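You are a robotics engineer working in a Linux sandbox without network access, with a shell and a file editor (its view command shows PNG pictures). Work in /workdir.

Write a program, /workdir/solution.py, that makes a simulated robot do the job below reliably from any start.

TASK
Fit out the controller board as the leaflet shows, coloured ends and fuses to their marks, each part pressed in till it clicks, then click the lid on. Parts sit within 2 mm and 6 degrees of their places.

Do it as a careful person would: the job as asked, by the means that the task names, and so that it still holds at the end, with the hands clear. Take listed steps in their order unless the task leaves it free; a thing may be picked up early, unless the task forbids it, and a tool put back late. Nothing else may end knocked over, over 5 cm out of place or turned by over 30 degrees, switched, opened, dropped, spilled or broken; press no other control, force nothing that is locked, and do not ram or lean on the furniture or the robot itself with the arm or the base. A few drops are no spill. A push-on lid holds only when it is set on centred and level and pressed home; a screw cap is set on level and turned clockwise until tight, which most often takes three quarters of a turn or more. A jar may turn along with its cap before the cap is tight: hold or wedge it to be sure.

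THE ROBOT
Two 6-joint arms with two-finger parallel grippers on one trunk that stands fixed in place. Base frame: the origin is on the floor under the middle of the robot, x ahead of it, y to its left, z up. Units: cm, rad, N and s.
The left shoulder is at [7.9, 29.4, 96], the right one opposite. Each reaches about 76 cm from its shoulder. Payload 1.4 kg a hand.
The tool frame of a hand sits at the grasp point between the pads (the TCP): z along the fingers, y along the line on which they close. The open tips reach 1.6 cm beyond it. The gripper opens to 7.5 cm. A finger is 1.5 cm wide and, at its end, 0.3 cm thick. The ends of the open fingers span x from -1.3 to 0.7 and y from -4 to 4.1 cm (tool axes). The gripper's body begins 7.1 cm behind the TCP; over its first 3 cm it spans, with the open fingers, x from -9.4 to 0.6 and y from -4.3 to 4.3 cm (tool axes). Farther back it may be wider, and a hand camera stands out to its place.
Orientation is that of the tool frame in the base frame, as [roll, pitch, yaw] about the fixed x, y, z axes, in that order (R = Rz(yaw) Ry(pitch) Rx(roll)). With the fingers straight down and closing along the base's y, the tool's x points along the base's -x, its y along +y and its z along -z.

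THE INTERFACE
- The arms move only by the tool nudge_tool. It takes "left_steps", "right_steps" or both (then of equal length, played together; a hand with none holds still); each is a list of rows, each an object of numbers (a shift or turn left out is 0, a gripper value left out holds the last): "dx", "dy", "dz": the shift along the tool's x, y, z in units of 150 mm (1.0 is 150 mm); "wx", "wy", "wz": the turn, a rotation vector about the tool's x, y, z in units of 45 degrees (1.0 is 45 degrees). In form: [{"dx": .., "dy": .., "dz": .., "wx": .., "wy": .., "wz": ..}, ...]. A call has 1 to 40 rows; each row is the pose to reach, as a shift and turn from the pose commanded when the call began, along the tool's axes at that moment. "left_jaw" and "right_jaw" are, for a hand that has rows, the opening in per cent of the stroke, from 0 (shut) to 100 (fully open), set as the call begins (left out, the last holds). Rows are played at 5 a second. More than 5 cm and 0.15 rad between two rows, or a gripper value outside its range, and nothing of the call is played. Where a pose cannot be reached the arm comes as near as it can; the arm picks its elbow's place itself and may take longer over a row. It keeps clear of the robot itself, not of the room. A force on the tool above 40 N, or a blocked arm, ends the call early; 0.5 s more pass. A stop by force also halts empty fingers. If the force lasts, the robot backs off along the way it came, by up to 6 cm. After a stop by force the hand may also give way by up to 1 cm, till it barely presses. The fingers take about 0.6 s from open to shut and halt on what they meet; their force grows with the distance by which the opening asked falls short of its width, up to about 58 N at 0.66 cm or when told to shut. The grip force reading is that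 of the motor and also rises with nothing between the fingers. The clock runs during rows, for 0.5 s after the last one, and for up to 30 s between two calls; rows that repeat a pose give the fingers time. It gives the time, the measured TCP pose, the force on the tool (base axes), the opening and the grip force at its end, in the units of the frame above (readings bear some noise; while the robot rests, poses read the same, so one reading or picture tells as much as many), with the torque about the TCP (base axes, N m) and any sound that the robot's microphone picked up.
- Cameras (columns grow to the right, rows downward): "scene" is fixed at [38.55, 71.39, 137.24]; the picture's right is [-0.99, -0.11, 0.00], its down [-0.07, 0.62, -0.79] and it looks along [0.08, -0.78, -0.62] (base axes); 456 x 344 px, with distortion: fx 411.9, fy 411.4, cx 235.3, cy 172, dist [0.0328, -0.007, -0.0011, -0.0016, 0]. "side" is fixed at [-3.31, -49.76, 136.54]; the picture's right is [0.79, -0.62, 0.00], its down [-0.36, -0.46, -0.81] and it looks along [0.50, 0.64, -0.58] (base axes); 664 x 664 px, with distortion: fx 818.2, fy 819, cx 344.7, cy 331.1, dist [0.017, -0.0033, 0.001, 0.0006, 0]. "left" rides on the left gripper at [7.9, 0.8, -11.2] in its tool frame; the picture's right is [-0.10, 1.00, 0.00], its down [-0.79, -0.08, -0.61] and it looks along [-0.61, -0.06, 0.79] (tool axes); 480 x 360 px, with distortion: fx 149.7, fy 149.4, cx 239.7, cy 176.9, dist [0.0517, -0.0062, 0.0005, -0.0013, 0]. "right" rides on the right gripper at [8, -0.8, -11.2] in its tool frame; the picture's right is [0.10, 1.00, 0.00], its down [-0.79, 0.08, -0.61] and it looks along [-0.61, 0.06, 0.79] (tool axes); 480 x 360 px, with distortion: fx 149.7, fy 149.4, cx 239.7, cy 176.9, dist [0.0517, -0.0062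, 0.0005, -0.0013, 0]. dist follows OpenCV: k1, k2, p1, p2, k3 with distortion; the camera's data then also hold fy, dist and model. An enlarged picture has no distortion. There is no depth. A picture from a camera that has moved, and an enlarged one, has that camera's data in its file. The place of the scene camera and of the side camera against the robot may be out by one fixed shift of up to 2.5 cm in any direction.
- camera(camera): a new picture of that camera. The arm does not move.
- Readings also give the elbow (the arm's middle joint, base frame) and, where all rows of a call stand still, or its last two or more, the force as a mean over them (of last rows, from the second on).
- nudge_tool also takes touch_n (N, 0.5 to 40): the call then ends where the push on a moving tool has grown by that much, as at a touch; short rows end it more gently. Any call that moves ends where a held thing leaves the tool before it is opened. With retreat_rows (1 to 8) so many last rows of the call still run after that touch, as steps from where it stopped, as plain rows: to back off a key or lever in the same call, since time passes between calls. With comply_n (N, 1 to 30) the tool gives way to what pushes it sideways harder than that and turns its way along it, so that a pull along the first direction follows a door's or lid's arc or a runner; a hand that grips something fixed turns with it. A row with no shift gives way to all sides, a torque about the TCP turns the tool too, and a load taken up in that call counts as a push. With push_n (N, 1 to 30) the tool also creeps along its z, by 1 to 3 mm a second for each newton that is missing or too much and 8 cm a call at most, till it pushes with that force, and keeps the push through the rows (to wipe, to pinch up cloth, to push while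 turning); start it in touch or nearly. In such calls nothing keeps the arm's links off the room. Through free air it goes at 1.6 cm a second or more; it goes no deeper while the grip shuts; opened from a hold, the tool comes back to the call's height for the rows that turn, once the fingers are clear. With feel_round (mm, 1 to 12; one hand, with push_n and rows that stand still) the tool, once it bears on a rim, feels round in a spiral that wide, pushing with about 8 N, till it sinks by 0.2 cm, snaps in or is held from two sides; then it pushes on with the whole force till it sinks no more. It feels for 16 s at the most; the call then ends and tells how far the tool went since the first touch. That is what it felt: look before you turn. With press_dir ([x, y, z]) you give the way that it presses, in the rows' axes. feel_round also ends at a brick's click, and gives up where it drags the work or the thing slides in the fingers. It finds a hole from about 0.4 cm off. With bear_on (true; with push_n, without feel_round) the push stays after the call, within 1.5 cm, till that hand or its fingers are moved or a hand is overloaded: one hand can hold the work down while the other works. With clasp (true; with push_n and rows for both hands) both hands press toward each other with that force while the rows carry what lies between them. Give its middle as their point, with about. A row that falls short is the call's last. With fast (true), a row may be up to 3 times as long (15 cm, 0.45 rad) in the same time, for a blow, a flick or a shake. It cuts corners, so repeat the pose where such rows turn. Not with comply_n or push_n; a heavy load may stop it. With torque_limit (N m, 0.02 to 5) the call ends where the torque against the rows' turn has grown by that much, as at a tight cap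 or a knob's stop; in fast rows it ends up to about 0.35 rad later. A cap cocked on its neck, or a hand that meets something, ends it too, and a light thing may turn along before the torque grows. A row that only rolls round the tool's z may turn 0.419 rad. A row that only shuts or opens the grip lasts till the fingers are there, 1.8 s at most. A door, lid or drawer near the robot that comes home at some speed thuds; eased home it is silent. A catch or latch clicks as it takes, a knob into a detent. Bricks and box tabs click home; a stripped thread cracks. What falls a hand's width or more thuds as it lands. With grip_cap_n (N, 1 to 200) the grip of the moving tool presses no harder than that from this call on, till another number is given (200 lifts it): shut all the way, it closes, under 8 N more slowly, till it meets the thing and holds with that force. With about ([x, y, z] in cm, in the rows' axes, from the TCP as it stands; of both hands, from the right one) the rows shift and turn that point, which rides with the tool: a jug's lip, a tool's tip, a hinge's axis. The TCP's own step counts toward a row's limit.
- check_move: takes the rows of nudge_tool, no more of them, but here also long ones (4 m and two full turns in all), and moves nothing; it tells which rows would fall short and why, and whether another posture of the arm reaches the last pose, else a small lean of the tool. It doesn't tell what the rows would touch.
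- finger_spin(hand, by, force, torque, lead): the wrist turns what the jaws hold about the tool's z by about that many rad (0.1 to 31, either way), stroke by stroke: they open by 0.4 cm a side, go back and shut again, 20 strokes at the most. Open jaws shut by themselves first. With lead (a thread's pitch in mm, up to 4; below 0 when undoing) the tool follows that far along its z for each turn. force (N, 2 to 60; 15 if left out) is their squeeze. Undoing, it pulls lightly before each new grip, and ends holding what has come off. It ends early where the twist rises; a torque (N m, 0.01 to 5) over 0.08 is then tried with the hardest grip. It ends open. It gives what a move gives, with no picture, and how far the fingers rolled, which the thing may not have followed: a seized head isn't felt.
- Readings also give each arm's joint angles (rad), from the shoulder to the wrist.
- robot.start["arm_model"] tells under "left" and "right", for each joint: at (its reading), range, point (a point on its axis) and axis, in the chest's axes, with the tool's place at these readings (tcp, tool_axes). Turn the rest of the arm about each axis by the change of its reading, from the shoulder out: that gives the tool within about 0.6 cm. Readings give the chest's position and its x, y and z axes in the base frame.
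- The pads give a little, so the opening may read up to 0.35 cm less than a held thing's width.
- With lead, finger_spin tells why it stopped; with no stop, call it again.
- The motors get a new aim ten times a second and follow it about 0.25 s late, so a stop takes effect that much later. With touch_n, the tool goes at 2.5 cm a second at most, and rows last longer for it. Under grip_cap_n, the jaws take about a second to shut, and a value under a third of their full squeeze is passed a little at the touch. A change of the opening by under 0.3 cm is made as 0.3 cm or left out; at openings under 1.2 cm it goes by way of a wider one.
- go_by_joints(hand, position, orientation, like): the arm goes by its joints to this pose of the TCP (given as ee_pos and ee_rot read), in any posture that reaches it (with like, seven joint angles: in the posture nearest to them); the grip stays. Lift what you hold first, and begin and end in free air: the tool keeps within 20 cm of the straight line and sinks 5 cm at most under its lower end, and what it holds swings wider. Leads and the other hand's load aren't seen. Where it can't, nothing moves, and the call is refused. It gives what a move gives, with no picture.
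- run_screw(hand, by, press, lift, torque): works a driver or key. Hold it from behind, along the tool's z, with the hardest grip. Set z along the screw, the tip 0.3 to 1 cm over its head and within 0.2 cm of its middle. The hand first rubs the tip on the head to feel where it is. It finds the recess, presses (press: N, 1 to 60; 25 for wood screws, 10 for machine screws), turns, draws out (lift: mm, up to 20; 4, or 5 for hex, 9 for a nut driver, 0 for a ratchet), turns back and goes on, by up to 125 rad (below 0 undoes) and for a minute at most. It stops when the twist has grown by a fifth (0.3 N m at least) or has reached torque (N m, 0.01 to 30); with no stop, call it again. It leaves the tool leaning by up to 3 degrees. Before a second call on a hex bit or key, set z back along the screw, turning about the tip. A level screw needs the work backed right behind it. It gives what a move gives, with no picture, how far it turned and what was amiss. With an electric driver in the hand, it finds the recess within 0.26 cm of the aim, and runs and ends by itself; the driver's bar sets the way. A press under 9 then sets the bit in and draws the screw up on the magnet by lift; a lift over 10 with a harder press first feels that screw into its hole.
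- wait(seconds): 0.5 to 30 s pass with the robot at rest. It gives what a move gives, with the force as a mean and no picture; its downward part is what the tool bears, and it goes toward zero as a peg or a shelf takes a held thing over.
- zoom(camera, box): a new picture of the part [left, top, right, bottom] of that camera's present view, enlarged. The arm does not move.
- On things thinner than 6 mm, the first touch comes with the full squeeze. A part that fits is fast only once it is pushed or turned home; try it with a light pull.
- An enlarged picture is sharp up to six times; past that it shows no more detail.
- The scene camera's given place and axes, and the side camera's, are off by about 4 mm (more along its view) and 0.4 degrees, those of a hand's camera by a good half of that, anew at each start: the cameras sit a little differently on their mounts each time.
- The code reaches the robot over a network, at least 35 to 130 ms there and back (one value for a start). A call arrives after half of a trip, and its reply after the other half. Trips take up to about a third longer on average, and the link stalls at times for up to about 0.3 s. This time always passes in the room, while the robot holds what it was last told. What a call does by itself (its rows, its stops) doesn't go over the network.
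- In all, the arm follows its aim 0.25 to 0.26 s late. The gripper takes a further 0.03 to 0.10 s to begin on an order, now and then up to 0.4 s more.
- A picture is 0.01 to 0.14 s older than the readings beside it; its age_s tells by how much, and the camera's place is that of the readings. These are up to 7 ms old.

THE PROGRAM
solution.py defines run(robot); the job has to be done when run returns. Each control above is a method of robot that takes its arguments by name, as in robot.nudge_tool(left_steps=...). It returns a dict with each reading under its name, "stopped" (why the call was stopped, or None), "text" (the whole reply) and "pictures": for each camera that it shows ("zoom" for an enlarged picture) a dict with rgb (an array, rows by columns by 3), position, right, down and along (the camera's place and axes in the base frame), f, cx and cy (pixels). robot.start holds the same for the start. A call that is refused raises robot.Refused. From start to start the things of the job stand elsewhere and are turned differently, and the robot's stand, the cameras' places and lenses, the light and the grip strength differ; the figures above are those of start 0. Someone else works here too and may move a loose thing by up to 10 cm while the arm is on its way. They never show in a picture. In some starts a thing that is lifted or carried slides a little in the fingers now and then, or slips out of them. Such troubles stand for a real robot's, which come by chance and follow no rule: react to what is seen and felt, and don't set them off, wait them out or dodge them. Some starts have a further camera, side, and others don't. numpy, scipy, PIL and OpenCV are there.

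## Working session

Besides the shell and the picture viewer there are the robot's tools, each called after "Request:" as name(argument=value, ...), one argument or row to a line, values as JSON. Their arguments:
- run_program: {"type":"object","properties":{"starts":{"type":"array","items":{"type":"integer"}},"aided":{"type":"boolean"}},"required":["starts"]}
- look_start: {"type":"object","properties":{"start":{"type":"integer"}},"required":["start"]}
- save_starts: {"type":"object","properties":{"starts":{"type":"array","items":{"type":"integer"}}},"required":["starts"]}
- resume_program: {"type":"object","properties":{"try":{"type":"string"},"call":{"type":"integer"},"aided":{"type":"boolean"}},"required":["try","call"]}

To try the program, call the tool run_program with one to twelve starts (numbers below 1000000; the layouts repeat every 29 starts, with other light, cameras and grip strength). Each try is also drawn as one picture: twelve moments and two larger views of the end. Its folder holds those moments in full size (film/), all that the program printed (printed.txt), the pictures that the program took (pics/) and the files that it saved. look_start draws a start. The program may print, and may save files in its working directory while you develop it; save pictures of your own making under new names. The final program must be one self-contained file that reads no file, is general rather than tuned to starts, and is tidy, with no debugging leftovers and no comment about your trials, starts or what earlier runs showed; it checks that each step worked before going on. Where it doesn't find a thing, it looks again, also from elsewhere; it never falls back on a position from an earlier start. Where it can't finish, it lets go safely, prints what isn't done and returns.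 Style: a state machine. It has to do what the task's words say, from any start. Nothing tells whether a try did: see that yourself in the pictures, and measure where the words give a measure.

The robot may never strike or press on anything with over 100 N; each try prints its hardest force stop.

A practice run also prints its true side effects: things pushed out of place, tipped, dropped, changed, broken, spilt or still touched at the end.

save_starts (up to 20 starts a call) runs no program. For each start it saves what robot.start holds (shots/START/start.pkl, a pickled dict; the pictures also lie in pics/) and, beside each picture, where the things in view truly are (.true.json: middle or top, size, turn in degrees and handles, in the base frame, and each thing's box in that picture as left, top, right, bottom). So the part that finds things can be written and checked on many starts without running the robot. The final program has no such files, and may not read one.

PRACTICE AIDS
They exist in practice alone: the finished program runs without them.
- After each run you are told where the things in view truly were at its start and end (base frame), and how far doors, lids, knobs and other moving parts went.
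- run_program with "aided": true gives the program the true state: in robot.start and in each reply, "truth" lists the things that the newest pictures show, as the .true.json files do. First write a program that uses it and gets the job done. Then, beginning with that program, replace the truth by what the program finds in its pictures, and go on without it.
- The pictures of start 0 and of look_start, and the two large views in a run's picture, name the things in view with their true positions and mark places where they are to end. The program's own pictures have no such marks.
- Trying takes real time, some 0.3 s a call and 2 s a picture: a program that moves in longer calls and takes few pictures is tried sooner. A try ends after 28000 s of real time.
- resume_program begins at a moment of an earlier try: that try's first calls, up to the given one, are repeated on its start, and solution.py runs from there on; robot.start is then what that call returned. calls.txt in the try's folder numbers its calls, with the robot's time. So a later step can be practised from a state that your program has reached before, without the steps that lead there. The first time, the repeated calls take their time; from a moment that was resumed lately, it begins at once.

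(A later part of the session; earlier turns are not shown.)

Request:
run_program(
  starts=[0,1,9,23,25,28],
  aided=true,
)

```text
start 0: the program ran to its end; ended at 63 s after 33 calls; force stops 0; side effects: none; picture: runs/012_start0/film.png
truly, at the start (base frame, cm): controller board middle [57.7, 21.3, 75.0], turned 0.0 degrees; motor driver middle [56.6, 5.5, 75.6], turned -86.0 degrees; motor driver middle [56.9, 0.5, 75.6], turned -86.0 degrees; motor driver middle [57.2, -4.5, 75.6], turned -86.0 degrees; motor driver middle [51.8, 5.2, 75.6], turned -86.0 degrees; motor driver middle [52.1, 0.2, 75.6], turned -86.0 degrees; red blade fuse middle [37.6, 4.3, 75.4], turned -86.0 degrees; blue blade fuse middle [38.0, -0.7, 75.4], turned -86.0 degrees; terminal block middle [46.5, 4.8, 75.4], turned -86.0 degrees; terminal block middle [46.8, -0.1, 75.4], turned -86.0 degrees; plug-in relay middle [51.8, -4.8, 75.8], turned -86.0 degrees; radio module middle [41.7, -5.5, 75.3], turned -86.0 degrees; fan lid middle [48.5, -16.1, 77.5], turned 4.0 degrees; antistatic tray middle [47.9, -7.8, 74.6], turned -86.0 degrees; purple t-shirt middle [45.8, 45.9, 77.9], its own corners (two of the hem, then the upper outer ends) [[49.0, 50.0, 74.5], [46.5, 45.1, 74.5], [34.6, 44.8, 74.5], [41.9, 48.4, 74.5]], the middle of its top edge [43.4, 46.7, 81.3], 16% lying open; laundry basket middle [45.8, 47.0, 77.5], turned -90.0 degrees
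truly, at the end (base frame, cm): controller board middle [57.7, 21.3, 75.0], turned 0.0 degrees; motor driver middle [56.6, 5.5, 75.6], turned -86.0 degrees; motor driver middle [56.9, 0.5, 75.6], turned -86.0 degrees; motor driver middle [57.2, -4.5, 75.6], turned -86.0 degrees; motor driver middle [51.8, 5.2, 75.6], turned -86.0 degrees; motor driver middle [52.1, 0.2, 75.6], turned -86.0 degrees; red blade fuse middle [37.6, 4.3, 75.4], turned -86.0 degrees; blue blade fuse middle [38.0, -0.7, 75.4], turned -86.0 degrees; terminal block middle [46.5, 4.8, 75.4], turned -86.0 degrees; terminal block middle [46.8, -0.1, 75.4], turned -86.0 degrees; plug-in relay middle [51.8, -4.8, 75.8], turned -86.0 degrees; radio module middle [41.7, -5.5, 75.3], turned -86.0 degrees; fan lid middle [48.5, -16.1, 77.5], turned 4.0 degrees; antistatic tray middle [47.9, -7.8, 74.6], turned -86.0 degrees; folded teal t-shirt middle [49.1, -38.5, 77.1], turned -89.0 degrees; folded teal t-shirt middle [50.0, -39.2, 75.0], turned -91.0 degrees

start 1: the program ran to its end; ended at 66 s after 35 calls; force stops 0; side effects: none; picture: runs/012_start1/film.png
truly, at the start (base frame, cm): controller board middle [42.8, 20.1, 75.0], turned 35.0 degrees; motor driver middle [56.3, 3.5, 75.6], turned -90.0 degrees; motor driver middle [56.3, -1.5, 75.6], turned -90.0 degrees; motor driver middle [56.3, -6.5, 75.6], turned -90.0 degrees; motor driver middle [51.5, 3.5, 75.6], turned -90.0 degrees; motor driver middle [51.5, -1.5, 75.6], turned -90.0 degrees; red blade fuse middle [37.3, 3.5, 75.4], turned -90.0 degrees; blue blade fuse middle [37.3, -1.5, 75.4], turned -90.0 degrees; terminal block middle [46.2, 3.5, 75.4], turned -90.0 degrees; terminal block middle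 [46.2, -1.5, 75.4], turned -90.0 degrees; plug-in relay middle [50.8, -6.5, 75.8], turned -90.0 degrees; radio module middle [40.7, -6.5, 75.3], turned -90.0 degrees; fan lid middle [46.8, -17.5, 77.5], turned 0.0 degrees; folded teal t-shirt middle [44.1, -38.5, 77.1], turned -89.0 degrees; folded teal t-shirt middle [45.0, -39.2, 75.0], turned -91.0 degrees; purple t-shirt middle [40.8, 45.9, 77.9], its own corners (two of the hem, then the upper outer ends) [[44.0, 50.0, 74.5], [41.5, 45.1, 74.5], [29.6, 44.8, 74.5], [36.9, 48.4, 74.5]], the middle of its top edge [38.4, 46.7, 81.3], 16% lying open
truly, at the end (base frame, cm): controller board middle [42.8, 20.1, 75.0], turned 35.0 degrees; motor driver middle [56.3, 3.5, 75.6], turned -90.0 degrees; motor driver middle [56.3, -1.5, 75.6], turned -90.0 degrees; motor driver middle [56.3, -6.5, 75.6], turned -90.0 degrees; motor driver middle [51.5, 3.5, 75.6], turned -90.0 degrees; motor driver middle [51.5, -1.5, 75.6], turned -90.0 degrees; red blade fuse middle [37.3, 3.5, 75.4], turned -90.0 degrees; blue blade fuse middle [37.3, -1.5, 75.4], turned -90.0 degrees; terminal block middle [46.2, 3.5, 75.4], turned -90.0 degrees; terminal block middle [46.2, -1.5, 75.4], turned -90.0 degrees; plug-in relay middle [50.8, -6.5, 75.8], turned -90.0 degrees; radio module middle [40.7, -6.5, 75.3], turned -90.0 degrees; fan lid middle [46.8, -17.5, 77.5], turned 0.0 degrees; antistatic tray middle [46.8, -9.2, 74.6], turned -90.0 degrees; folded teal t-shirt middle [44.1, -38.5, 77.1], turned -89.0 degrees; folded teal t-shirt middle [45.0, -39.2, 75.0], turned -91.0 degrees

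start 9: the program ran to its end; ended at 59 s after 33 calls; force stops 0; side effects: none; picture: runs/012_start9/film.png
truly, at the start (base frame, cm): controller board middle [35.7, 17.0, 75.0], turned -175.0 degrees; motor driver middle [51.4, 1.8, 75.6], turned -85.0 degrees; motor driver middle [51.8, -3.2, 75.6], turned -85.0 degrees; motor driver middle [52.2, -8.2, 75.6], turned -85.0 degrees; motor driver middle [46.6, 1.4, 75.6], turned -85.0 degrees; motor driver middle [47.0, -3.6, 75.6], turned -85.0 degrees; red blade fuse middle [32.5, 0.2, 75.4], turned -85.0 degrees; blue blade fuse middle [32.9, -4.7, 75.4], turned -85.0 degrees; terminal block middle [41.3, 1.0, 75.4], turned -85.0 degrees; terminal block middle [41.7, -4.0, 75.4], turned -85.0 degrees; plug-in relay middle [46.7, -8.6, 75.8], turned -85.0 degrees; radio module middle [36.7, -9.4, 75.3], turned -85.0 degrees; fan lid middle [43.7, -19.9, 77.5], turned 5.0 degrees; antistatic tray middle [43.0, -11.6, 74.6], turned -85.0 degrees; purple t-shirt middle [35.8, 40.9, 77.9], its own corners (two of the hem, then the upper outer ends) [[39.0, 45.0, 74.5], [36.5, 40.1, 74.5], [24.6, 39.8, 74.5], [31.9, 43.4, 74.5]], the middle of its top edge [33.4, 41.7, 81.3], 16% lying open; laundry basket middle [35.8, 42.0, 77.5], turned -90.0 degrees
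truly, at the end (base frame, cm): controller board middle [35.7, 17.0, 75.0], turned -175.0 degrees; motor driver middle [51.4, 1.8, 75.6], turned -85.0 degrees; motor driver middle [51.8, -3.2, 75.6], turned -85.0 degrees; motor driver middle [52.2, -8.2, 75.6], turned -85.0 degrees; motor driver middle [46.6, 1.4, 75.6], turned -85.0 degrees; motor driver middle [47.0, -3.6, 75.6], turned -85.0 degrees; red blade fuse middle [32.5, 0.2, 75.4], turned -85.0 degrees; blue blade fuse middle [32.9, -4.7, 75.4], turned -85.0 degrees; terminal block middle [41.3, 1.0, 75.4], turned -85.0 degrees; terminal block middle [41.7, -4.0, 75.4], turned -85.0 degrees; plug-in relay middle [46.7, -8.6, 75.8], turned -85.0 degrees; radio module middle [36.7, -9.4, 75.3], turned -85.0 degrees; fan lid middle [43.7, -19.9, 77.5], turned 5.0 degrees; folded teal t-shirt middle [39.1, -43.5, 77.1], turned -89.0 degrees; antistatic tray middle [43.0, -11.6, 74.6], turned -85.0 degrees; folded teal t-shirt middle [40.0, -44.2, 75.0], turned -91.0 degrees

start 23: the program ran to its end; ended at 63 s after 35 calls; force stops 0; side effects: none; picture: runs/012_start23/film.png
truly, at the start (base frame, cm): controller board middle [44.8, 20.8, 75.0], turned 97.0 degrees; motor driver middle [55.3, 4.9, 75.6], turned -88.0 degrees; motor driver middle [55.5, -0.1, 75.6], turned -88.0 degrees; motor driver middle [55.7, -5.1, 75.6], turned -88.0 degrees; motor driver middle [50.6, 4.7, 75.6], turned -88.0 degrees; motor driver middle [50.7, -0.3, 75.6], turned -88.0 degrees; red blade fuse middle [36.4, 4.2, 75.4], turned -88.0 degrees; blue blade fuse middle [36.5, -0.8, 75.4], turned -88.0 degrees; terminal block middle [45.3, 4.5, 75.4], turned -88.0 degrees; terminal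 block middle [45.4, -0.5, 75.4], turned -88.0 degrees; plug-in relay middle [50.2, -5.3, 75.8], turned -88.0 degrees; radio module middle [40.1, -5.7, 75.3], turned -88.0 degrees; fan lid middle [46.6, -16.4, 77.5], turned 2.0 degrees; folded teal t-shirt middle [44.1, -38.5, 77.1], turned -89.0 degrees; folded teal t-shirt middle [45.0, -39.2, 75.0], turned -91.0 degrees; antistatic tray middle [46.3, -8.1, 74.6], turned -88.0 degrees
truly, at the end (base frame, cm): controller board middle [44.8, 20.8, 75.0], turned 97.0 degrees; motor driver middle [55.3, 4.9, 75.6], turned -88.0 degrees; motor driver middle [55.5, -0.1, 75.6], turned -88.0 degrees; motor driver middle [55.7, -5.1, 75.6], turned -88.0 degrees; motor driver middle [50.6, 4.7, 75.6], turned -88.0 degrees; motor driver middle [50.7, -0.3, 75.6], turned -88.0 degrees; red blade fuse middle [36.4, 4.2, 75.4], turned -88.0 degrees; blue blade fuse middle [36.5, -0.8, 75.4], turned -88.0 degrees; terminal block middle [45.3, 4.5, 75.4], turned -88.0 degrees; terminal block middle [45.4, -0.5, 75.4], turned -88.0 degrees; plug-in relay middle [50.2, -5.3, 75.8], turned -88.0 degrees; radio module middle [40.1, -5.7, 75.3], turned -88.0 degrees; fan lid middle [46.6, -16.4, 77.5], turned 2.0 degrees; antistatic tray middle [46.3, -8.1, 74.6], turned -88.0 degrees; folded teal t-shirt middle [44.1, -38.5, 77.1], turned -89.0 degrees; folded teal t-shirt middle [45.0, -39.2, 75.0], turned -91.0 degrees

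start 25: the program ran to its end; ended at 63 s after 35 calls; force stops 0; side effects: none; picture: runs/012_start25/film.png
truly, at the start (base frame, cm): controller board middle [52.9, 11.6, 75.0], turned 16.0 degrees; motor driver middle [57.8, -6.4, 75.6], turned -90.0 degrees; motor driver middle [57.8, -11.4, 75.6], turned -90.0 degrees; motor driver middle [57.8, -16.4, 75.6], turned -90.0 degrees; motor driver middle [53.0, -6.4, 75.6], turned -90.0 degrees; motor driver middle [53.0, -11.4, 75.6], turned -90.0 degrees; red blade fuse middle [38.8, -6.3, 75.4], turned -90.0 degrees; blue blade fuse middle [38.8, -11.3, 75.4], turned -90.0 degrees; terminal block middle [47.7, -6.4, 75.4], turned -90.0 degrees; terminal block middle [47.7, -11.4, 75.4], turned -90.0 degrees; plug-in relay middle [52.3, -16.4, 75.8], turned -90.0 degrees; radio module middle [42.2, -16.4, 75.3], turned -90.0 degrees; fan lid middle [48.2, -27.4, 77.5], turned 0.0 degrees; antistatic tray middle [48.2, -19.1, 74.6], turned -90.0 degrees; purple t-shirt middle [45.8, 35.9, 77.9], its own corners (two of the hem, then the upper outer ends) [[49.0, 40.0, 74.5], [46.5, 35.1, 74.5], [34.6, 34.8, 74.5], [41.9, 38.4, 74.5]], the middle of its top edge [43.4, 36.7, 81.3], 16% lying open; laundry basket middle [45.8, 37.0, 77.5], turned -90.0 degrees
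truly, at the end (base frame, cm): controller board middle [52.9, 11.6, 75.0], turned 16.0 degrees; motor driver middle [57.8, -6.4, 75.6], turned -90.0 degrees; motor driver middle [57.8, -11.4, 75.6], turned -90.0 degrees; motor driver middle [57.8, -16.4, 75.6], turned -90.0 degrees; motor driver middle [53.0, -6.4, 75.6], turned -90.0 degrees; motor driver middle [53.0, -11.4, 75.6], turned -90.0 degrees; red blade fuse middle [38.8, -6.3, 75.4], turned -90.0 degrees; blue blade fuse middle [38.8, -11.3, 75.4], turned -90.0 degrees; terminal block middle [47.7, -6.4, 75.4], turned -90.0 degrees; terminal block middle [47.7, -11.4, 75.4], turned -90.0 degrees; plug-in relay middle [52.3, -16.4, 75.8], turned -90.0 degrees; radio module middle [42.2, -16.4, 75.3], turned -90.0 degrees; fan lid middle [48.2, -27.4, 77.5], turned 0.0 degrees; antistatic tray middle [48.2, -19.1, 74.6], turned -90.0 degrees; folded teal t-shirt middle [49.1, -48.5, 77.1], turned -89.0 degrees; folded teal t-shirt middle [50.0, -49.2, 75.0], turned -91.0 degrees

start 28: the program ran to its end; ended at 122 s after 76 calls; force stops 0; side effects: none; picture: runs/012_start28/film.png
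truly, at the start (base frame, cm): controller board middle [47.0, 23.0, 75.0], turned 3.0 degrees; motor driver middle [56.4, 7.2, 75.6], turned -80.0 degrees; motor driver middle [57.3, 2.3, 75.6], turned -80.0 degrees; motor driver middle [58.1, -2.6, 75.6], turned -80.0 degrees; motor driver middle [51.7, 6.4, 75.6], turned -80.0 degrees; motor driver middle [52.5, 1.5, 75.6], turned -80.0 degrees; red blade fuse middle [37.7, 4.1, 75.4], turned -80.0 degrees; blue blade fuse middle [38.5, -0.9, 75.4], turned -80.0 degrees; terminal block middle [46.5, 5.6, 75.4], turned -80.0 degrees; terminal block middle [47.3, 0.6, 75.4], turned -80.0 degrees; plug-in relay middle [52.7, -3.5, 75.8], turned -80.0 degrees; radio module middle [42.7, -5.2, 75.3], turned -80.0 degrees; fan lid middle [50.5, -15.1, 77.5], turned 10.0 degrees; antistatic tray middle [49.2, -6.9, 74.6], turned -80.0 degrees; folded teal t-shirt middle [49.1, -38.5, 77.1], turned -89.0 degrees; folded teal t-shirt middle [50.0, -39.2, 75.0], turned -91.0 degrees
truly, at the end (base frame, cm): controller board middle [47.0, 23.0, 75.0], turned 3.0 degrees; motor driver middle [56.4, 7.2, 75.6], turned -80.0 degrees; motor driver middle [57.3, 2.3, 75.6], turned -80.0 degrees; motor driver middle [58.1, -2.6, 75.6], turned -80.0 degrees; motor driver middle [51.7, 6.4, 75.6], turned -80.0 degrees; motor driver middle [52.5, 1.5, 75.6], turned -80.0 degrees; red blade fuse middle [37.7, 4.1, 75.4], turned -80.0 degrees; blue blade fuse middle [38.5, -0.9, 75.4], turned -80.0 degrees; terminal block middle [46.5, 5.6, 75.4], turned -80.0 degrees; terminal block middle [47.3, 0.6, 75.4], turned -80.0 degrees; plug-in relay middle [52.7, -3.5, 75.8], turned -80.0 degrees; radio module middle [42.7, -5.2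, 75.3], turned -80.0 degrees; fan lid middle [50.5, -15.1, 77.5], turned 10.0 degrees; antistatic tray middle [49.2, -6.9, 74.6], turned -80.0 degrees; folded teal t-shirt middle [49.1, -38.5, 77.1], turned -89.0 degrees; folded teal t-shirt middle [50.0, -39.2, 75.0], turned -91.0 degrees
```

```bash
cd /workdir && ls && ls src dev v runs && wc -l src/*.py dev/*.py && cat mk.sh
```

```text
dev
mk.sh
pics
runs
shots
solution.py
src
start0
v
dev:
armdata.pkl
ba.py
base.py
e1.py
e2.py
e3.py
e4.py
e5.py
e6.py
e7.py
fits_board.pkl
layouts.pkl
lib.py
par.json
pm.py
replay.py
stop.py
stub.py
trace.py
u.py
x0.py

runs:
003_start2
004_start12
005_start26
005_start3
005_start6
006_start26
007_start26
008_start12
009_start12
009_start13
009_start3
010_start12
010_start13
010_start3
011_start13
011_start3
011_start5
012_start0
012_start1
012_start23
012_start25
012_start28
012_start9

src:
a_geom.py
b_shapes0.py
b_shapes1.py
c_vision.py
c_wseek.py
d_kin.py
e_belief.py
f_arm.py
g_plan.py
h_scene.py
i_job.py

v:
a.png
b.png
c.png
d.png
ls.py
m_scene.png
m_side.png
mont.py
pp.py
setp.py
sm.py
t.py
t10.py
t11.py
t12.py
t13.py
t14.py
t15.py
t16.py
t17.py
t18.py
t19.py
t2.py
t3.py
t4.py
t5.py
t6.py
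t7.py
t8.py
t9.py
    99 src/a_geom.py
    64 src/b_shapes0.py
    92 src/b_shapes1.py
   224 src/c_vision.py
    78 src/c_wseek.py
    80 src/d_kin.py
    96 src/e_belief.py
   195 src/f_arm.py
   157 src/g_plan.py
    88 src/h_scene.py
   323 src/i_job.py
    23 dev/ba.py
    69 dev/base.py
    26 dev/e1.py
    35 dev/e2.py
    14 dev/e3.py
    11 dev/e4.py
    21 dev/e5.py
    34 dev/e6.py
    36 dev/e7.py
    11 dev/lib.py
    78 dev/pm.py
    28 dev/replay.py
     4 dev/stop.py
    24 dev/stub.py
    67 dev/trace.py
    19 dev/u.py
    63 dev/x0.py
  2059 total
#!/bin/bash
# usage: mk.sh [dev files...]
cd /workdir; cat src/*.py > solution.py; for f in "$@"; do cat dev/$f.py >> solution.py; done; python3 -B -c "import solution"
```

```bash
cd /workdir && cat src/a_geom.py src/b_shapes0.py src/b_shapes1.py
```

```text
"""Fit out the controller board: drivers, fuses, terminal blocks, relay, radio, then the lid.

Lengths are in cm and angles in rad.  A pose is a 4 x 4 matrix; a twist is a shift
followed by a rotation vector.
"""
import collections
import itertools

import cv2
import numpy as np
from scipy.optimize import linear_sum_assignment
from scipy.spatial.transform import Rotation

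DEG = np.pi / 180
inv = np.linalg.inv
norm = np.linalg.norm


# ----------------------------------------------------------------------------- geometry

def rotation(vector):
    return cv2.Rodrigues(np.array(vector, float))[0]


def rotation_vector(matrix):
    return Rotation.from_matrix(matrix[:3, :3]).as_rotvec()


def pose(turn=None, place=(0, 0, 0)):
    T = np.eye(4)
    if turn is not None:
        T[:3, :3] = turn
    T[:3, 3] = place
    return T


def shift(x=0.0, y=0.0, z=0.0):
    return pose(None, (x, y, z))


def spin(x=0.0, y=0.0, z=0.0):
    return pose(rotation((x, y, z)))


def twisted(twist):
    return pose(rotation(twist[3:]), twist[:3])


def twist_of(T):
    return np.r_[T[:3, 3], rotation_vector(T)]


def adjoint(T):
    """Takes a twist in the axes of pose T to the axes that T is given in."""
    A = np.zeros((6, 6))
    A[:3, :3] = A[3:, 3:] = T[:3, :3]
    A[:3, 3:] = np.cross(T[:3, 3], T[:3, :3].T).T
    return A


def apply(T, points):
    return np.asarray(points, float) @ T[:3, :3].T + T[:3, 3]


def yaw_of(T):
    return np.arctan2(T[1, 0] - T[0, 1], T[0, 0] + T[1, 1])


def tilt_of(T):
    return np.arccos(np.clip(T[2, 2], -1, 1))


def wrap(angle):
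    return (angle + np.pi) % (2 * np.pi) - np.pi


def flat_pose(x, y, z, yaw):
    return pose(rotation((0, 0, yaw)), (x, y, z))


def between(A, B, part):
    """The pose that part of the straight way from A to B."""
    turn = rotation(part * rotation_vector(B[:3, :3] @ A[:3, :3].T))
    return pose(turn @ A[:3, :3], A[:3, 3] + part * (B[:3, 3] - A[:3, 3]))


def around(point, radius):
    return point + radius * np.r_[np.eye(3), -np.eye(3)]


def doubt(place, turn_deg):
    """Covariance of a twist from its standard deviations."""
    return np.diag(np.r_[np.broadcast_to(place, 3), np.broadcast_to(turn_deg, 3) * DEG] ** 2.0)


def weights(place, turn_deg):
    return inv(doubt(place, turn_deg))


# ----------------------------------------------------------------------------- shapes

PAINTS = {
    "unknown": (128, 128, 128), "black": (30, 28, 27), "finger": (36, 33, 30), "grey": (85, 83, 82),
    "white": (205, 195, 180), "metal": (140, 130, 120), "red": (160, 35, 35), "blue": (40, 80, 160),
    "fins": (22, 32, 105), "yellow": (185, 150, 45), "gold": (170, 140, 65), "pins": (115, 65, 35),
    "laminate": (35, 68, 38), "green": (45, 115, 58), "purple": (52, 38, 70), "pink": (178, 125, 126),
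    "lid": (38, 76, 140), "wood": (172, 139, 94),
}
PAINT_NAMES = list(PAINTS)
UNKNOWN = PAINT_NAMES.index("unknown")
DARK = [PAINT_NAMES.index(name) for name in ("black", "finger")]
NEUTRAL = DARK + [PAINT_NAMES.index(name) for name in ("grey", "white", "metal")]

CORNER_SIGNS = np.array(list(itertools.product((-1, 1), repeat=3)))
FACE_CORNERS = np.array([np.flatnonzero(CORNER_SIGNS[:, axis] == sign) for axis in range(3) for sign in (-1, 1)])
EDGE_CORNERS = np.array([(a, b) for a in range(8) for b in range(a) if bin(a ^ b).count("1") == 1])
EDGE_FACES = np.array([[f for f in range(6) if set(edge) <= set(FACE_CORNERS[f])] for edge in EDGE_CORNERS])


def block(paint, x, y, width, depth, foot, top, edges="outline", bevel=0.0):
    """An upright box.  edges tells which of them are followed: "all", "outline" or "none"."""
    size = np.array([width, depth, top - foot])
    return paint, (x, y, (foot + top) / 2) + CORNER_SIGNS * size / 2, edges, bevel


def mark(paint, x, y, width, depth, level):
    """A printed rectangle."""
    return block(paint, x, y, width, depth, level - 0.05, level + 0.002)


def walls(paint, x, y, width, depth, thick, foot, top, edges="outline"):
    return ([block(paint, x + s * (width - thick) / 2, y, thick, depth, foot, top, edges) for s in (-1, 1)]
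            + [block(paint, x, y + s * (depth - thick) / 2, width - 2 * thick, thick, foot, top, edges) for s in (-1, 1)])


class Shape:
    """A rigid thing made of six-sided solids."""

    def __init__(self, solids, spacing=5.0):
        self.spacing = spacing
        self.paints = np.array([PAINT_NAMES.index(s[0]) for s in solids])
        self.corners = np.array([s[1] for s in solids], float)
        self.tracked = np.array([[s[2] != "none"] for s in solids])
        self.creased = np.array([s[2] == "all" for s in solids])
        self.bevels = np.array([s[3] for s in solids])
        faces = self.corners[:, FACE_CORNERS]
        normals = np.cross(faces[:, :, 3] - faces[:, :, 0], faces[:, :, 2] - faces[:, :, 1])
        outward = faces.mean(2) - self.corners.mean(1)[:, None]
        self.normals = normals * (np.sign((normals * outward).sum(-1)) / norm(normals, axis=-1))[..., None]
        self.offsets = (self.normals * faces.mean(2)).sum(-1)
        self.low, self.high = self.corners.min((0, 1)), self.corners.max((0, 1))

    def edge_points(self, solid, edge, part, eye=None):
        """Points along edges; given an eye, drawn in to where it sees the outline of a bevel."""
        ends = self.corners[solid[:, None], EDGE_CORNERS[edge]]
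        points = ends[:, 0] + part[:, None] * (ends[:, 1] - ends[:, 0])
        if eye is None:
            return points
        normals = self.normals[solid[:, None], EDGE_FACES[edge]]
        squarest = abs((normals * (points - eye)[:, None]).sum(-1)).argmax(1)
        return points - self.bevels[solid, None] * normals[np.arange(len(solid)), squarest]


# Every thing's origin is under its middle.  Its front (red end, screws, gold end) is -y.
CARD = 0.9
TRAY_FLOOR = 0.4
DRIVER_SOCKETS = [(3.2 * i, 3.8) for i in range(-2, 3)]
FUSE_SOCKETS = {"red": (-6.4, -0.2), "blue": (-2.8, -0.2)}
TERMINAL_SOCKETS = [(-6.4, -4.0), (-2.8, -4.0)]
RELAY_SOCKET = (1.4, -2.2)
RADIO_SOCKET = (6.0, -2.0)


def board_shape():
    solids = [block("grey", 0, 0, 19.8, 13.8, 0, 0.7, bevel=0.05), *walls("grey", 0, 0, 18.9, 12.9, 0.35, 0.6, 1.55),
              block("laminate", 0, 0, 18.7, 12.7, 0.1, CARD, "none")]
    for x, y in DRIVER_SOCKETS:
        solids += [mark("red", x, 2.0, 2.2, 0.81, CARD), block("metal", x, y, 0.55, 0.55, CARD, 1.5, "none"),
                   block("metal", x, 5.55, 1.19, 0.5, CARD, 1.48, "none"), block("white", x, 5.55, 1.2, 0.51, 1.48, 1.49)]
        solids += [block("black", x + s * 0.635, y, 0.43, 2.27, CARD, 1.68) for s in (-1, 1)]
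    for paint, (x, y) in FUSE_SOCKETS.items():
        solids += [mark(paint, x, -0.39, 3.01, 2.19, CARD), block("black", x, y, 2.14, 0.77, CARD, 1.7)]
    for x, y in TERMINAL_SOCKETS:
        solids += walls("green", x, y, 2.33, 1.15, 0.12, 0.8, 1.88)
    x, y = RADIO_SOCKET
    solids += [mark("yellow", x, -4.8, 2.6, 0.81, CARD), block("black", x, y, 1.2, 1.2, CARD, 1.02),
               block("black", *RELAY_SOCKET, 1.61, 1.93, CARD, 1.68)]
    solids += [block("black", x + s * 1.14, y, 0.43, 3.32, CARD, 1.66) for s in (-1, 1)]
    return Shape(solids, 7)


def pin_rows(half_gap, count):
    solids = []
    for x in (-half_gap, half_gap):
        solids.append(block("black", x, 0, 0.23, count * 0.254 + 0.015, 0.6, 0.86))
        solids += [block("pins", x, (i - (count - 1) / 2) * 0.254, 0.064, 0.064, 0, 0.6, "none") for i in range(count)]
    return solids


def driver_shape():
    solids = [block("black", 0, 0, 1.51, 2.05, 0.86, 1.02), block("red", 0, -0.762, 1.08, 0.48, 1.02, 1.39),
              block("fins", 0, 0.3, 1.07, 1.39, 1.02, 1.3)]
    solids += [block("fins", 0.24 * i, 0.3, 0.113, 1.395, 1.02, 2.4) for i in range(-2, 3)]
    return Shape(solids + pin_rows(0.635, 8), 4)


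def fuse_solids(paint):
    return [block(paint, 0, 0, 1.9, 0.515, 1.77, 1.9), block(paint, 0, 0, 1.83, 0.385, 0.72, 1.77),
            *(block("metal", x, 0, 0.52, 0.08, 0, 0.72, "none") for x in (-0.47, 0.47))]


def holder_solids():
    return [block("black", 0, y, 2.375, 0.38, -0.06, 0.69) for y in (-0.32, 0.32)]


def terminal_shape():
    solids = [block("green", 0, -0.11, 2.08, 1.4, 0.82, 2.03, bevel=0.065), block("green", 0, 0, 1.9, 0.71, 0, 0.82, bevel=0.02),
              block("green", 0, -0.28, 0.28, 0.56, 0, 0.82)]
    return Shape(solids + [mark("black", (i - 1.5) * 0.508, 0.087, 0.35, 0.434, 2.03) for i in range(4)], 4)


def relay_shape():
    blades = [block("metal", x, y, 0.08, 0.5, 0, 0.6, "none") for x in (-0.6, 0.6) for y in (-0.5, 0.5)]
    return Shape([block("yellow", 0, 0, 1.8, 2.3, 0.6, 2.8, bevel=0.1), *blades], 4)


def radio_shape():
    solids = [block("purple", 0, -0.1, 2.6, 3.99, 0.83, 1.01), mark("gold", 0, -1.555, 2.23, 0.92, 1.01),
              block("metal", 0, 0.4, 1.74, 2.35, 1.01, 1.8, "all")]
    return Shape(solids + pin_rows(1.143, 12), 4)


def lid_shape():
    vents = [mark("black", s * (4.5 + 0.8 * i), 0, 0.266, 8.02, 4.34) for s in (-1, 1) for i in range(6)]
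    return Shape([block("lid", 0, 0, 19.74, 13.78, 0, 4.25, "all", 0.03),
                  block("black", 0, 0, 5.0, 5.0, 4.25, 6.33, bevel=0.15), *vents], 7)


def tray_shape():
    return Shape([block("pink", 0, 0, 32.5, 26.0, 0, TRAY_FLOOR), *walls("pink", 0, 0, 32.5, 26.0, 0.4, TRAY_FLOOR, 1.1)], 8)


def finger_shape(opening):
    """Both fingers in the tool's axes, from their sections: z, rear x, front x, inner and outer y."""
    sections = [(1.48, -0.28, 0.45, 0.0, 0.36), (1.08, -0.8, 0.68, 0.0, 0.385), (-1.32, -2.47, 0.8, 0.0, 0.75),
                (-2.6, -3.98, 0.94, 0.16, 1.16), (-7.1, -9.0, 1.3, 0.3, 2.8)]
    solids = [block("finger", -4.4, 0, 10.0, 8.6, -10.1, -7.1, "none")]
    for sign in (-1, 1):
        for near, far in zip(sections, sections[1:]):
            corners = [(cut[1 + i], sign * (opening / 2 + cut[3 + j]), cut[0])
                       for i in (0, 1) for j in (0, 1) for cut in (far, near)]
            solids.append(("finger", corners, "outline" if far[0] > -3 else "none", 0.0))
    return Shape(solids, 5)
```

```bash
cd /workdir && cat src/c_vision.py src/c_wseek.py
```

```text
# ----------------------------------------------------------------------------- vision

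def tone(rgb):
    """Two hue coordinates that shade hardly changes, and the brightness, all logarithmic."""
    c = np.log(np.asarray(rgb, np.float32) + 14)
    r, g, b = c[..., 0], c[..., 1], c[..., 2]
    return np.stack([(r - g) * 0.707, (2 * b - r - g) * 0.408, c.max(-1)], -1)


PAINT_TONES = tone([PAINTS[name] for name in PAINT_NAMES])
MATT = np.isin(PAINT_NAMES, ("pink", "wood"))


def likeness(seen, paint):
    """How well tones suit a paint (index), 0 to 1, allowing for glare and shade."""
    want = PAINT_TONES[paint]
    hue = want[..., :2]
    strength = (hue ** 2).sum(-1)
    gain = np.clip((seen[..., :2] * hue).sum(-1) / (strength + 1e-4), np.where(MATT[paint], 0.9, 0.6), 1.7)
    off = ((seen[..., :2] - gain[..., None] * hue) ** 2).sum(-1) / (np.where(MATT[paint], 0.05, 0.13) ** 2 + 0.02 * strength)
    light = seen[..., 2] - want[..., 2]
    off = off + ((light - np.clip(light, -0.9, 0.55)) / 0.3) ** 2
    return np.exp(-0.5 * off)


class View:
    """An undistorted picture.  Its pose is the best belief of where the camera stood."""

    def __init__(self, picture, camera_pose=None):
        self.rgb = picture["rgb"].astype(np.float32)
        self.f, self.centre = picture["f"], np.array([picture["cx"], picture["cy"]])
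        self.size = np.array(self.rgb.shape[1::-1])
        if "dist" in picture:
            lens = np.array([[self.f, 0, self.centre[0]], [0, picture["fy"], self.centre[1]], [0, 0, 1]])
            ideal = lens.copy()
            ideal[1, 1] = self.f
            self.rgb = cv2.undistort(self.rgb, lens, np.array(picture["dist"], float), None, ideal)
        self.pose = picture_pose(picture) if camera_pose is None else camera_pose

    def project(self, points):
        """Pixels of points given in the camera's axes."""
        return points[..., :2] / np.maximum(points[..., 2:], 0.05) * self.f + self.centre

    def sample(self, pixels):
        flat = pixels.reshape(len(pixels), -1, 2).astype(np.float32)
        out = cv2.remap(self.rgb, flat, None, cv2.INTER_LINEAR, borderMode=cv2.BORDER_REPLICATE)
        return out.reshape(*pixels.shape[:-1], 3)

    def inside(self, pixels, margin=0):
        return ((pixels >= margin) & (pixels <= self.size - 1 - margin)).all(-1)


def picture_pose(picture):
    u, _, vt = np.linalg.svd(np.c_[picture["right"], picture["down"], picture["along"]])
    return pose(u @ vt, picture["position"])


def cast(view, bodies, pixels):
    """What the pixels see of bodies, (shape, pose in the camera's axes): body, face and paint."""
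    rays = np.c_[(pixels - view.centre) / view.f, np.ones(len(pixels))]
    nearest = np.zeros(len(pixels))
    body, face = np.full((2, len(pixels)), -1)
    paint = np.full(len(pixels), UNKNOWN)
    u, v = pixels.T
    for number, (shape, T) in enumerate(bodies):
        corners = apply(T, shape.corners)
        outline = view.project(corners)
        low, high = outline.min(1), outline.max(1)
        normals = shape.normals @ T[:3, :3].T
        offsets = shape.offsets + normals @ T[:3, 3]
        shown = (high > pixels.min(0)).all(1) & (low < pixels.max(0)).all(1)
        shown &= (corners[..., 2].max(1) > 0) & (offsets < 0).any(1)
        for s in np.flatnonzero(shown):
            at = np.flatnonzero((u >= low[s, 0]) & (u <= high[s, 0]) & (v >= low[s, 1]) & (v <= high[s, 1]))
            if not len(at):
                continue
            closeness = rays[at] @ (normals[s] / (offsets[s, :, None] + 1e-12)).T
            front = np.flatnonzero(offsets[s] < 0)
            enter = closeness[:, front].min(1)
            hit = (enter >= closeness[:, offsets[s] >= 0].max(1, initial=0)) & (enter > nearest[at])
            at, side = at[hit], front[closeness[hit][:, front].argmin(1)]
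            nearest[at], body[at], face[at], paint[at] = enter[hit], number, 6 * s + side, shape.paints[s]
    return body, face, paint


class Edges:
    """Points on those edges of a shape that a view should show."""

    def __init__(self, view, shape, T, others=(), spacing=5.0):
        corners = apply(T, shape.corners)
        facing = shape.offsets + (shape.normals @ T[:3, :3].T) @ T[:3, 3] < 0
        ends = corners[:, EDGE_CORNERS]
        pixels = view.project(ends)
        length = norm(pixels[:, :, 1] - pixels[:, :, 0], axis=-1)
        usable = facing[:, EDGE_FACES].any(-1) & shape.tracked & (ends[..., 2].min(-1) > 1) & (length > 5)
        solid, edge = np.nonzero(usable)
        counts = np.clip(length[usable] / spacing, 1, 40).astype(int)
        part = np.concatenate([(np.arange(n) + 0.7) / (n + 0.4) for n in counts] + [[]])
        solid, edge = np.repeat(solid, counts), np.repeat(edge, counts)
        along = (pixels[solid, edge, 1] - pixels[solid, edge, 0]) / length[solid, edge, None]
        across = along[:, ::-1] * (1, -1)
        points = shape.edge_points(solid, edge, part)
        at = view.project(apply(T, points))
        keep = np.flatnonzero(view.inside(at, 4))
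        paint = np.zeros((0, 4), int)
        if len(keep):
            probes = at[keep, None] + across[keep, None] * np.array([-2.4, -0.4, 0.4, 2.4])[:, None]
            body, face, paint = (a.reshape(-1, 4) for a in cast(view, [(shape, T), *others], probes.reshape(-1, 2)))
            look = paint * 6 + face % 6
            own = ((body == 0) & (face // 6 == solid[keep, None]))[:, 1:3].any(1)
            good = own & (paint[:, 0] == paint[:, 1]) & (paint[:, 2] == paint[:, 3])
            crease = (look[:, 0] == look[:, 1]) & (look[:, 2] == look[:, 3]) & (look[:, 1] != look[:, 2])
            good &= (paint[:, 1] != paint[:, 2]) | (crease & shape.creased[solid[keep]])
            good &= ~np.isin(paint, DARK).all(1)
            keep, paint = keep[good], paint[good]
        self.solid, self.edge, self.part = solid[keep], edge[keep], part[keep]
        self.points = shape.edge_points(self.solid, self.edge, self.part, inv(T)[:3, 3])
        self.at, self.along, self.across = view.project(apply(T, self.points)), along[keep], across[keep]
        self.paints = paint[:, 1:3]

    def search(self, view, reach):
        """Colour steps within reach (px) across each point: their offsets and how well they suit."""
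        steps = np.arange(-reach - 4, reach + 5)
        grid = (self.at[:, None, None] + self.across[:, None, None] * steps[:, None, None]
                + self.along[:, None, None] * np.array([-1.5, -0.5, 0.5, 1.5])[:, None])
        strip = view.sample(grid).mean(2)
        strip = (strip[:, :-2] + 2 * strip[:, 1:-1] + strip[:, 2:]) / 4
        slope = norm(strip[:, 3:-1] - strip[:, 1:-3], axis=-1)
        before, here, after = slope[:, :-2], slope[:, 1:-1], slope[:, 2:]
        peak = (here > before) & (here >= after)
        offsets = steps[4:-4] + np.where(peak, 0.5 * (before - after) / (before - 2 * here + after - 1e-6), 0)
        one, two = tone(strip[:, 1:-5]), tone(strip[:, 5:-1])
        first, second = self.paints[:, :1], self.paints[:, 1:]
        suits = (np.where(first == UNKNOWN, 1 - 0.9 * likeness(one, second), likeness(one, first))
                 * np.where(second == UNKNOWN, 1 - 0.9 * likeness(two, first), likeness(two, second)))
        change = (two - one) * (1, 1, 0.6)
        contrast = norm(change, axis=-1) + 1e-6
        wanted = (PAINT_TONES[second] - PAINT_TONES[first]) * (1, 1, 0.6)
        sense = (change * wanted).sum(-1) / (contrast * (norm(wanted, axis=-1) + 1e-6))
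        known = (first != second) & (first != UNKNOWN) & (second != UNKNOWN)
        suits = np.where(known, np.clip(sense, 0, 1) ** 2 * (0.15 + 0.85 * np.sqrt(suits)), 0.7 * suits)
        return offsets, peak * suits * contrast ** 2 / (contrast ** 2 + 0.15 ** 2) * here ** 2 / (here ** 2 + 6.0 ** 2)

    def offsets_at(self, view, T):
        """How far across its edge each point has moved at pose T, and the rates of that per twist."""
        seen = apply(T, self.points)
        moved = ((view.project(seen) - self.at) * self.across).sum(1)
        rate = np.c_[self.across, -(self.across * seen[:, :2]).sum(1) / seen[:, 2]] * view.f / seen[:, 2:]
        rate = rate @ T[:3, :3]
        return moved, np.c_[rate, np.cross(self.points, rate)]


class Fit:
    """A shape's pose in a camera's axes, its information matrix, and the share of edges found."""

    def __init__(self, T, information=np.zeros((6, 6)), share=0.0, count=0):
        self.T, self.information, self.share, self.count = T, information, share, count
        self.pull, self.found = np.zeros(6), False


def slide(view, shape, T, others, reach, spacing):
    """Move a shape across the picture, by up to reach (px), to where most of its edges show."""
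    edges = Edges(view, shape, T, others, spacing)
    if len(edges.at) < 8:
        return T
    blur = 1.0 + reach / 25
    span = int(reach * 1.42) + 2
    merit = cv2.GaussianBlur(edges.search(view, span)[1].astype(np.float32), (0, 1), blur)
    line = np.arange(-reach, reach + 0.1, blur)
    moves = np.stack(np.meshgrid(line, line), -1).reshape(-1, 2)
    total = np.take_along_axis(merit, np.rint(edges.across @ moves.T).astype(int) + span, 1).sum(0)
    best = moves[np.argmax(total * (1 - 0.1 * (moves ** 2).sum(1) / reach ** 2))]
    depth = np.median(apply(T, edges.points)[:, 2])
    return shift(*(best * depth / view.f)) @ T


def fit(view, shape, guess, prior, others=(), reach=0.0, bands=(7.0, 3.0, 1.2), start=None):
    """Fit a shape to a view from a guess that has the information matrix prior.

    It is first sought within reach (cm); its edges are then drawn to the picture's within
    ever narrower bands (px).  others are bodies that hide it or lie behind it.
    """
    T = guess if start is None else start
    if reach:
        T = slide(view, shape, T, others, min(reach * view.f / norm(T[:3, 3]), 110), 1.5 * shape.spacing)
    for band in bands:
        edges = Edges(view, shape, T, others, shape.spacing)
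        if len(edges.at) < 8:
            return Fit(guess)
        offsets, merit = edges.search(view, int(2.5 * band) + 1)
        for width in band * np.array([1, 1, 0.8, 0.65, 0.5, 0.5]):
            moved, rates = edges.offsets_at(view, T)
            gaps = offsets - moved[:, None]
            pull = merit * np.exp(-0.5 * (gaps / width) ** 2)
            total = pull.sum(1)
            gap = (pull * gaps).sum(1) / (total + 1e-9)
            trust = total / (total + 0.15) / (width ** 2 + 0.5)
            information = rates.T @ (rates * trust[:, None])
            step = np.linalg.solve(information + prior, rates.T @ (trust * gap) - prior @ twist_of(inv(guess) @ T))
            T = T @ twisted(step)
    found = (merit * (abs(gaps) < 1.3)).max(1) > 0.12
    return Fit(T, information, found.mean(), found.sum())


def measure(view, shape, guess, spread, others, least):
    """Fit a shape from a guess with that spread.  It is found if the least share of its edges shows;
    its information then allows for the errors of the shape, which tell most along the line of sight."""
    prior = inv(spread + doubt(0.03, 0.1))
    reach = 0.25 + 2.5 * np.sqrt(np.linalg.eigvalsh(spread[:3, :3])[-1])
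    best = fit(view, shape, guess, prior, others, reach, (7, 4, 2, 1.2))
    if best.share < 0.75:
        rivals = [fit(view, shape, guess, prior, others, 0, bands) for bands in ((10, 6, 3, 2, 1.2), (3, 2, 1.2))]
        best = max(best, *rivals, key=lambda f: f.count * f.share)
    best.found = best.share >= least and best.count >= 14
    ray = best.T[:3, :3].T @ best.T[:3, 3]
    blur = 0.6 * norm(ray) / (view.f * min(2 * np.sqrt(np.prod((shape.high - shape.low)[:2])), 6.0))
    floor = doubt(0.008, 0.1)
    floor[:3, :3] += np.outer(ray, ray) * blur ** 2
    temper = inv(np.eye(6) + best.information @ floor)
    best.pull = temper @ (best.information + prior) @ twist_of(inv(guess) @ best.T)
    best.information = temper @ best.information
    return best


class Patch(View):
    """A square of the table from a view, redrawn as if that camera had looked straight down.

    It tells how much better each paint explains a pixel than the table and the known bodies do.
    """

    def __init__(self, view, middle, half, cell, bodies=()):
        self.pose, self.cell = pose(np.diag([1.0, -1.0, -1.0]), view.pose[:3, 3]), cell
        below = apply(inv(self.pose), middle)
        count = int(2 * half / cell)
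        self.f, self.centre = below[2] / cell, (count - 1) / 2 - below[:2] / cell
        source = view.project(apply(inv(view.pose), self.ground(pixel_grid(2 * count) / 2 - 0.25)))
        self.rgb = cv2.resize(view.sample(source), (count, count), interpolation=cv2.INTER_AREA)
        self.tones = tone(self.rgb)
        expected = cast(view, bodies, source[::2, ::2].reshape(-1, 2))[2].reshape(count, count)
        brush = np.ones((int(1.0 / cell) | 1,) * 2)
        near = {paint: cv2.dilate(np.uint8(expected == paint), brush) for paint in set(expected.flat) - {UNKNOWN}}
        self.shown = view.inside(source[::2, ::2]) & (near.get(PAINT_NAMES.index("finger"), 0) == 0)
        self.usual = np.max([likeness(self.tones, PAINT_NAMES.index("wood")),
                             *(where * likeness(self.tones, paint) for paint, where in near.items())], 0)
        self.gains = {}

    def ground(self, pixels):
        flat = (pixels - self.centre) * self.cell
        return apply(self.pose, np.concatenate([flat, np.full_like(flat[..., :1], self.f * self.cell)], -1))

    def gain(self, paint):
        if paint not in self.gains:
            odds = (0.1 + likeness(self.tones, paint)) / (0.1 + self.usual)
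            self.gains[paint] = np.float32(self.shown * np.log(odds) / np.log(11))
        return self.gains[paint]

    def hints(self, shape, most):
        """Pixels around which a shape's colours gather."""
        paints = set(shape.paints[shape.tracked[:, 0]]) - set(NEUTRAL)
        radius = np.sqrt(np.prod((shape.high - shape.low)[:2])) / self.cell / 2
        heat = cv2.GaussianBlur(np.max([self.gain(paint) for paint in paints], 0).clip(0), (0, 0), 0.6 * radius)
        peaks = (heat == cv2.dilate(heat, np.ones((int(2 * radius) | 1,) * 2))) & (heat > 0.2)
        return np.argwhere(peaks)[np.argsort(-heat[peaks])[:most], ::-1]

    def match(self, shape, rest, pixel):
        """Slide a shape, lying as rest, around a pixel: the area (cm2) and share that it explains, and where."""
        middle = apply(rest, (shape.low + shape.high) / 2)
        eye = self.pose[:3, 3]
        ray = self.ground(pixel) - eye
        T = shift(*(eye + ray * (middle[2] - eye[2]) / ray[2] - middle)[:2]) @ rest
        outline = self.project(apply(inv(self.pose) @ T, shape.corners)).reshape(-1, 2)
        count = int(np.ptp(outline, axis=0).max()) + 2
        slack = count // 4 + 1
        corner = np.floor(outline.min(0))
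        paints = cast(self, [(shape, inv(self.pose) @ T)], corner + pixel_grid(count).reshape(-1, 2))[2].reshape(count, count)
        total = np.zeros((2 * slack + 1,) * 2)
        for paint in set(paints.flat) - {UNKNOWN}:
            window = cv2.getRectSubPix(self.gain(paint), (count + 2 * slack,) * 2, tuple(corner + (count - 1) / 2))
            total += cv2.matchTemplate(window, np.float32(paints == paint), cv2.TM_CCORR)
        down, right = np.subtract(np.unravel_index(total.argmax(), total.shape), slack) * self.cell
        return Match(total.max() * self.cell ** 2, total.max() / max((paints != UNKNOWN).sum(), 1), shift(right, -down) @ T)

    def seek(self, shape, rests, step, most):
        """The best match at each hint, over the ways to lie and over turns by step, best first."""
        found = []
        for pixel in self.hints(shape, most):
            best = max((self.match(shape, spin(z=yaw) @ rest, pixel)
                        for rest in rests for yaw in np.arange(0, 2 * np.pi, step)), key=lambda m: m.area)
            for fine in (step / 3, step / 9):
                pixel = self.project(apply(inv(self.pose) @ best.pose, (shape.low + shape.high) / 2))
                best = max((self.match(shape, spin(z=yaw) @ best.pose, pixel) for yaw in (-fine, 0, fine)), key=lambda m: m.area)
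            found.append(best)
        return sorted(found, key=lambda m: -m.area)


Match = collections.namedtuple("Match", "area share pose")


def pixel_grid(count):
    return np.stack(np.meshgrid(np.arange(count), np.arange(count)), -1).astype(float)
```

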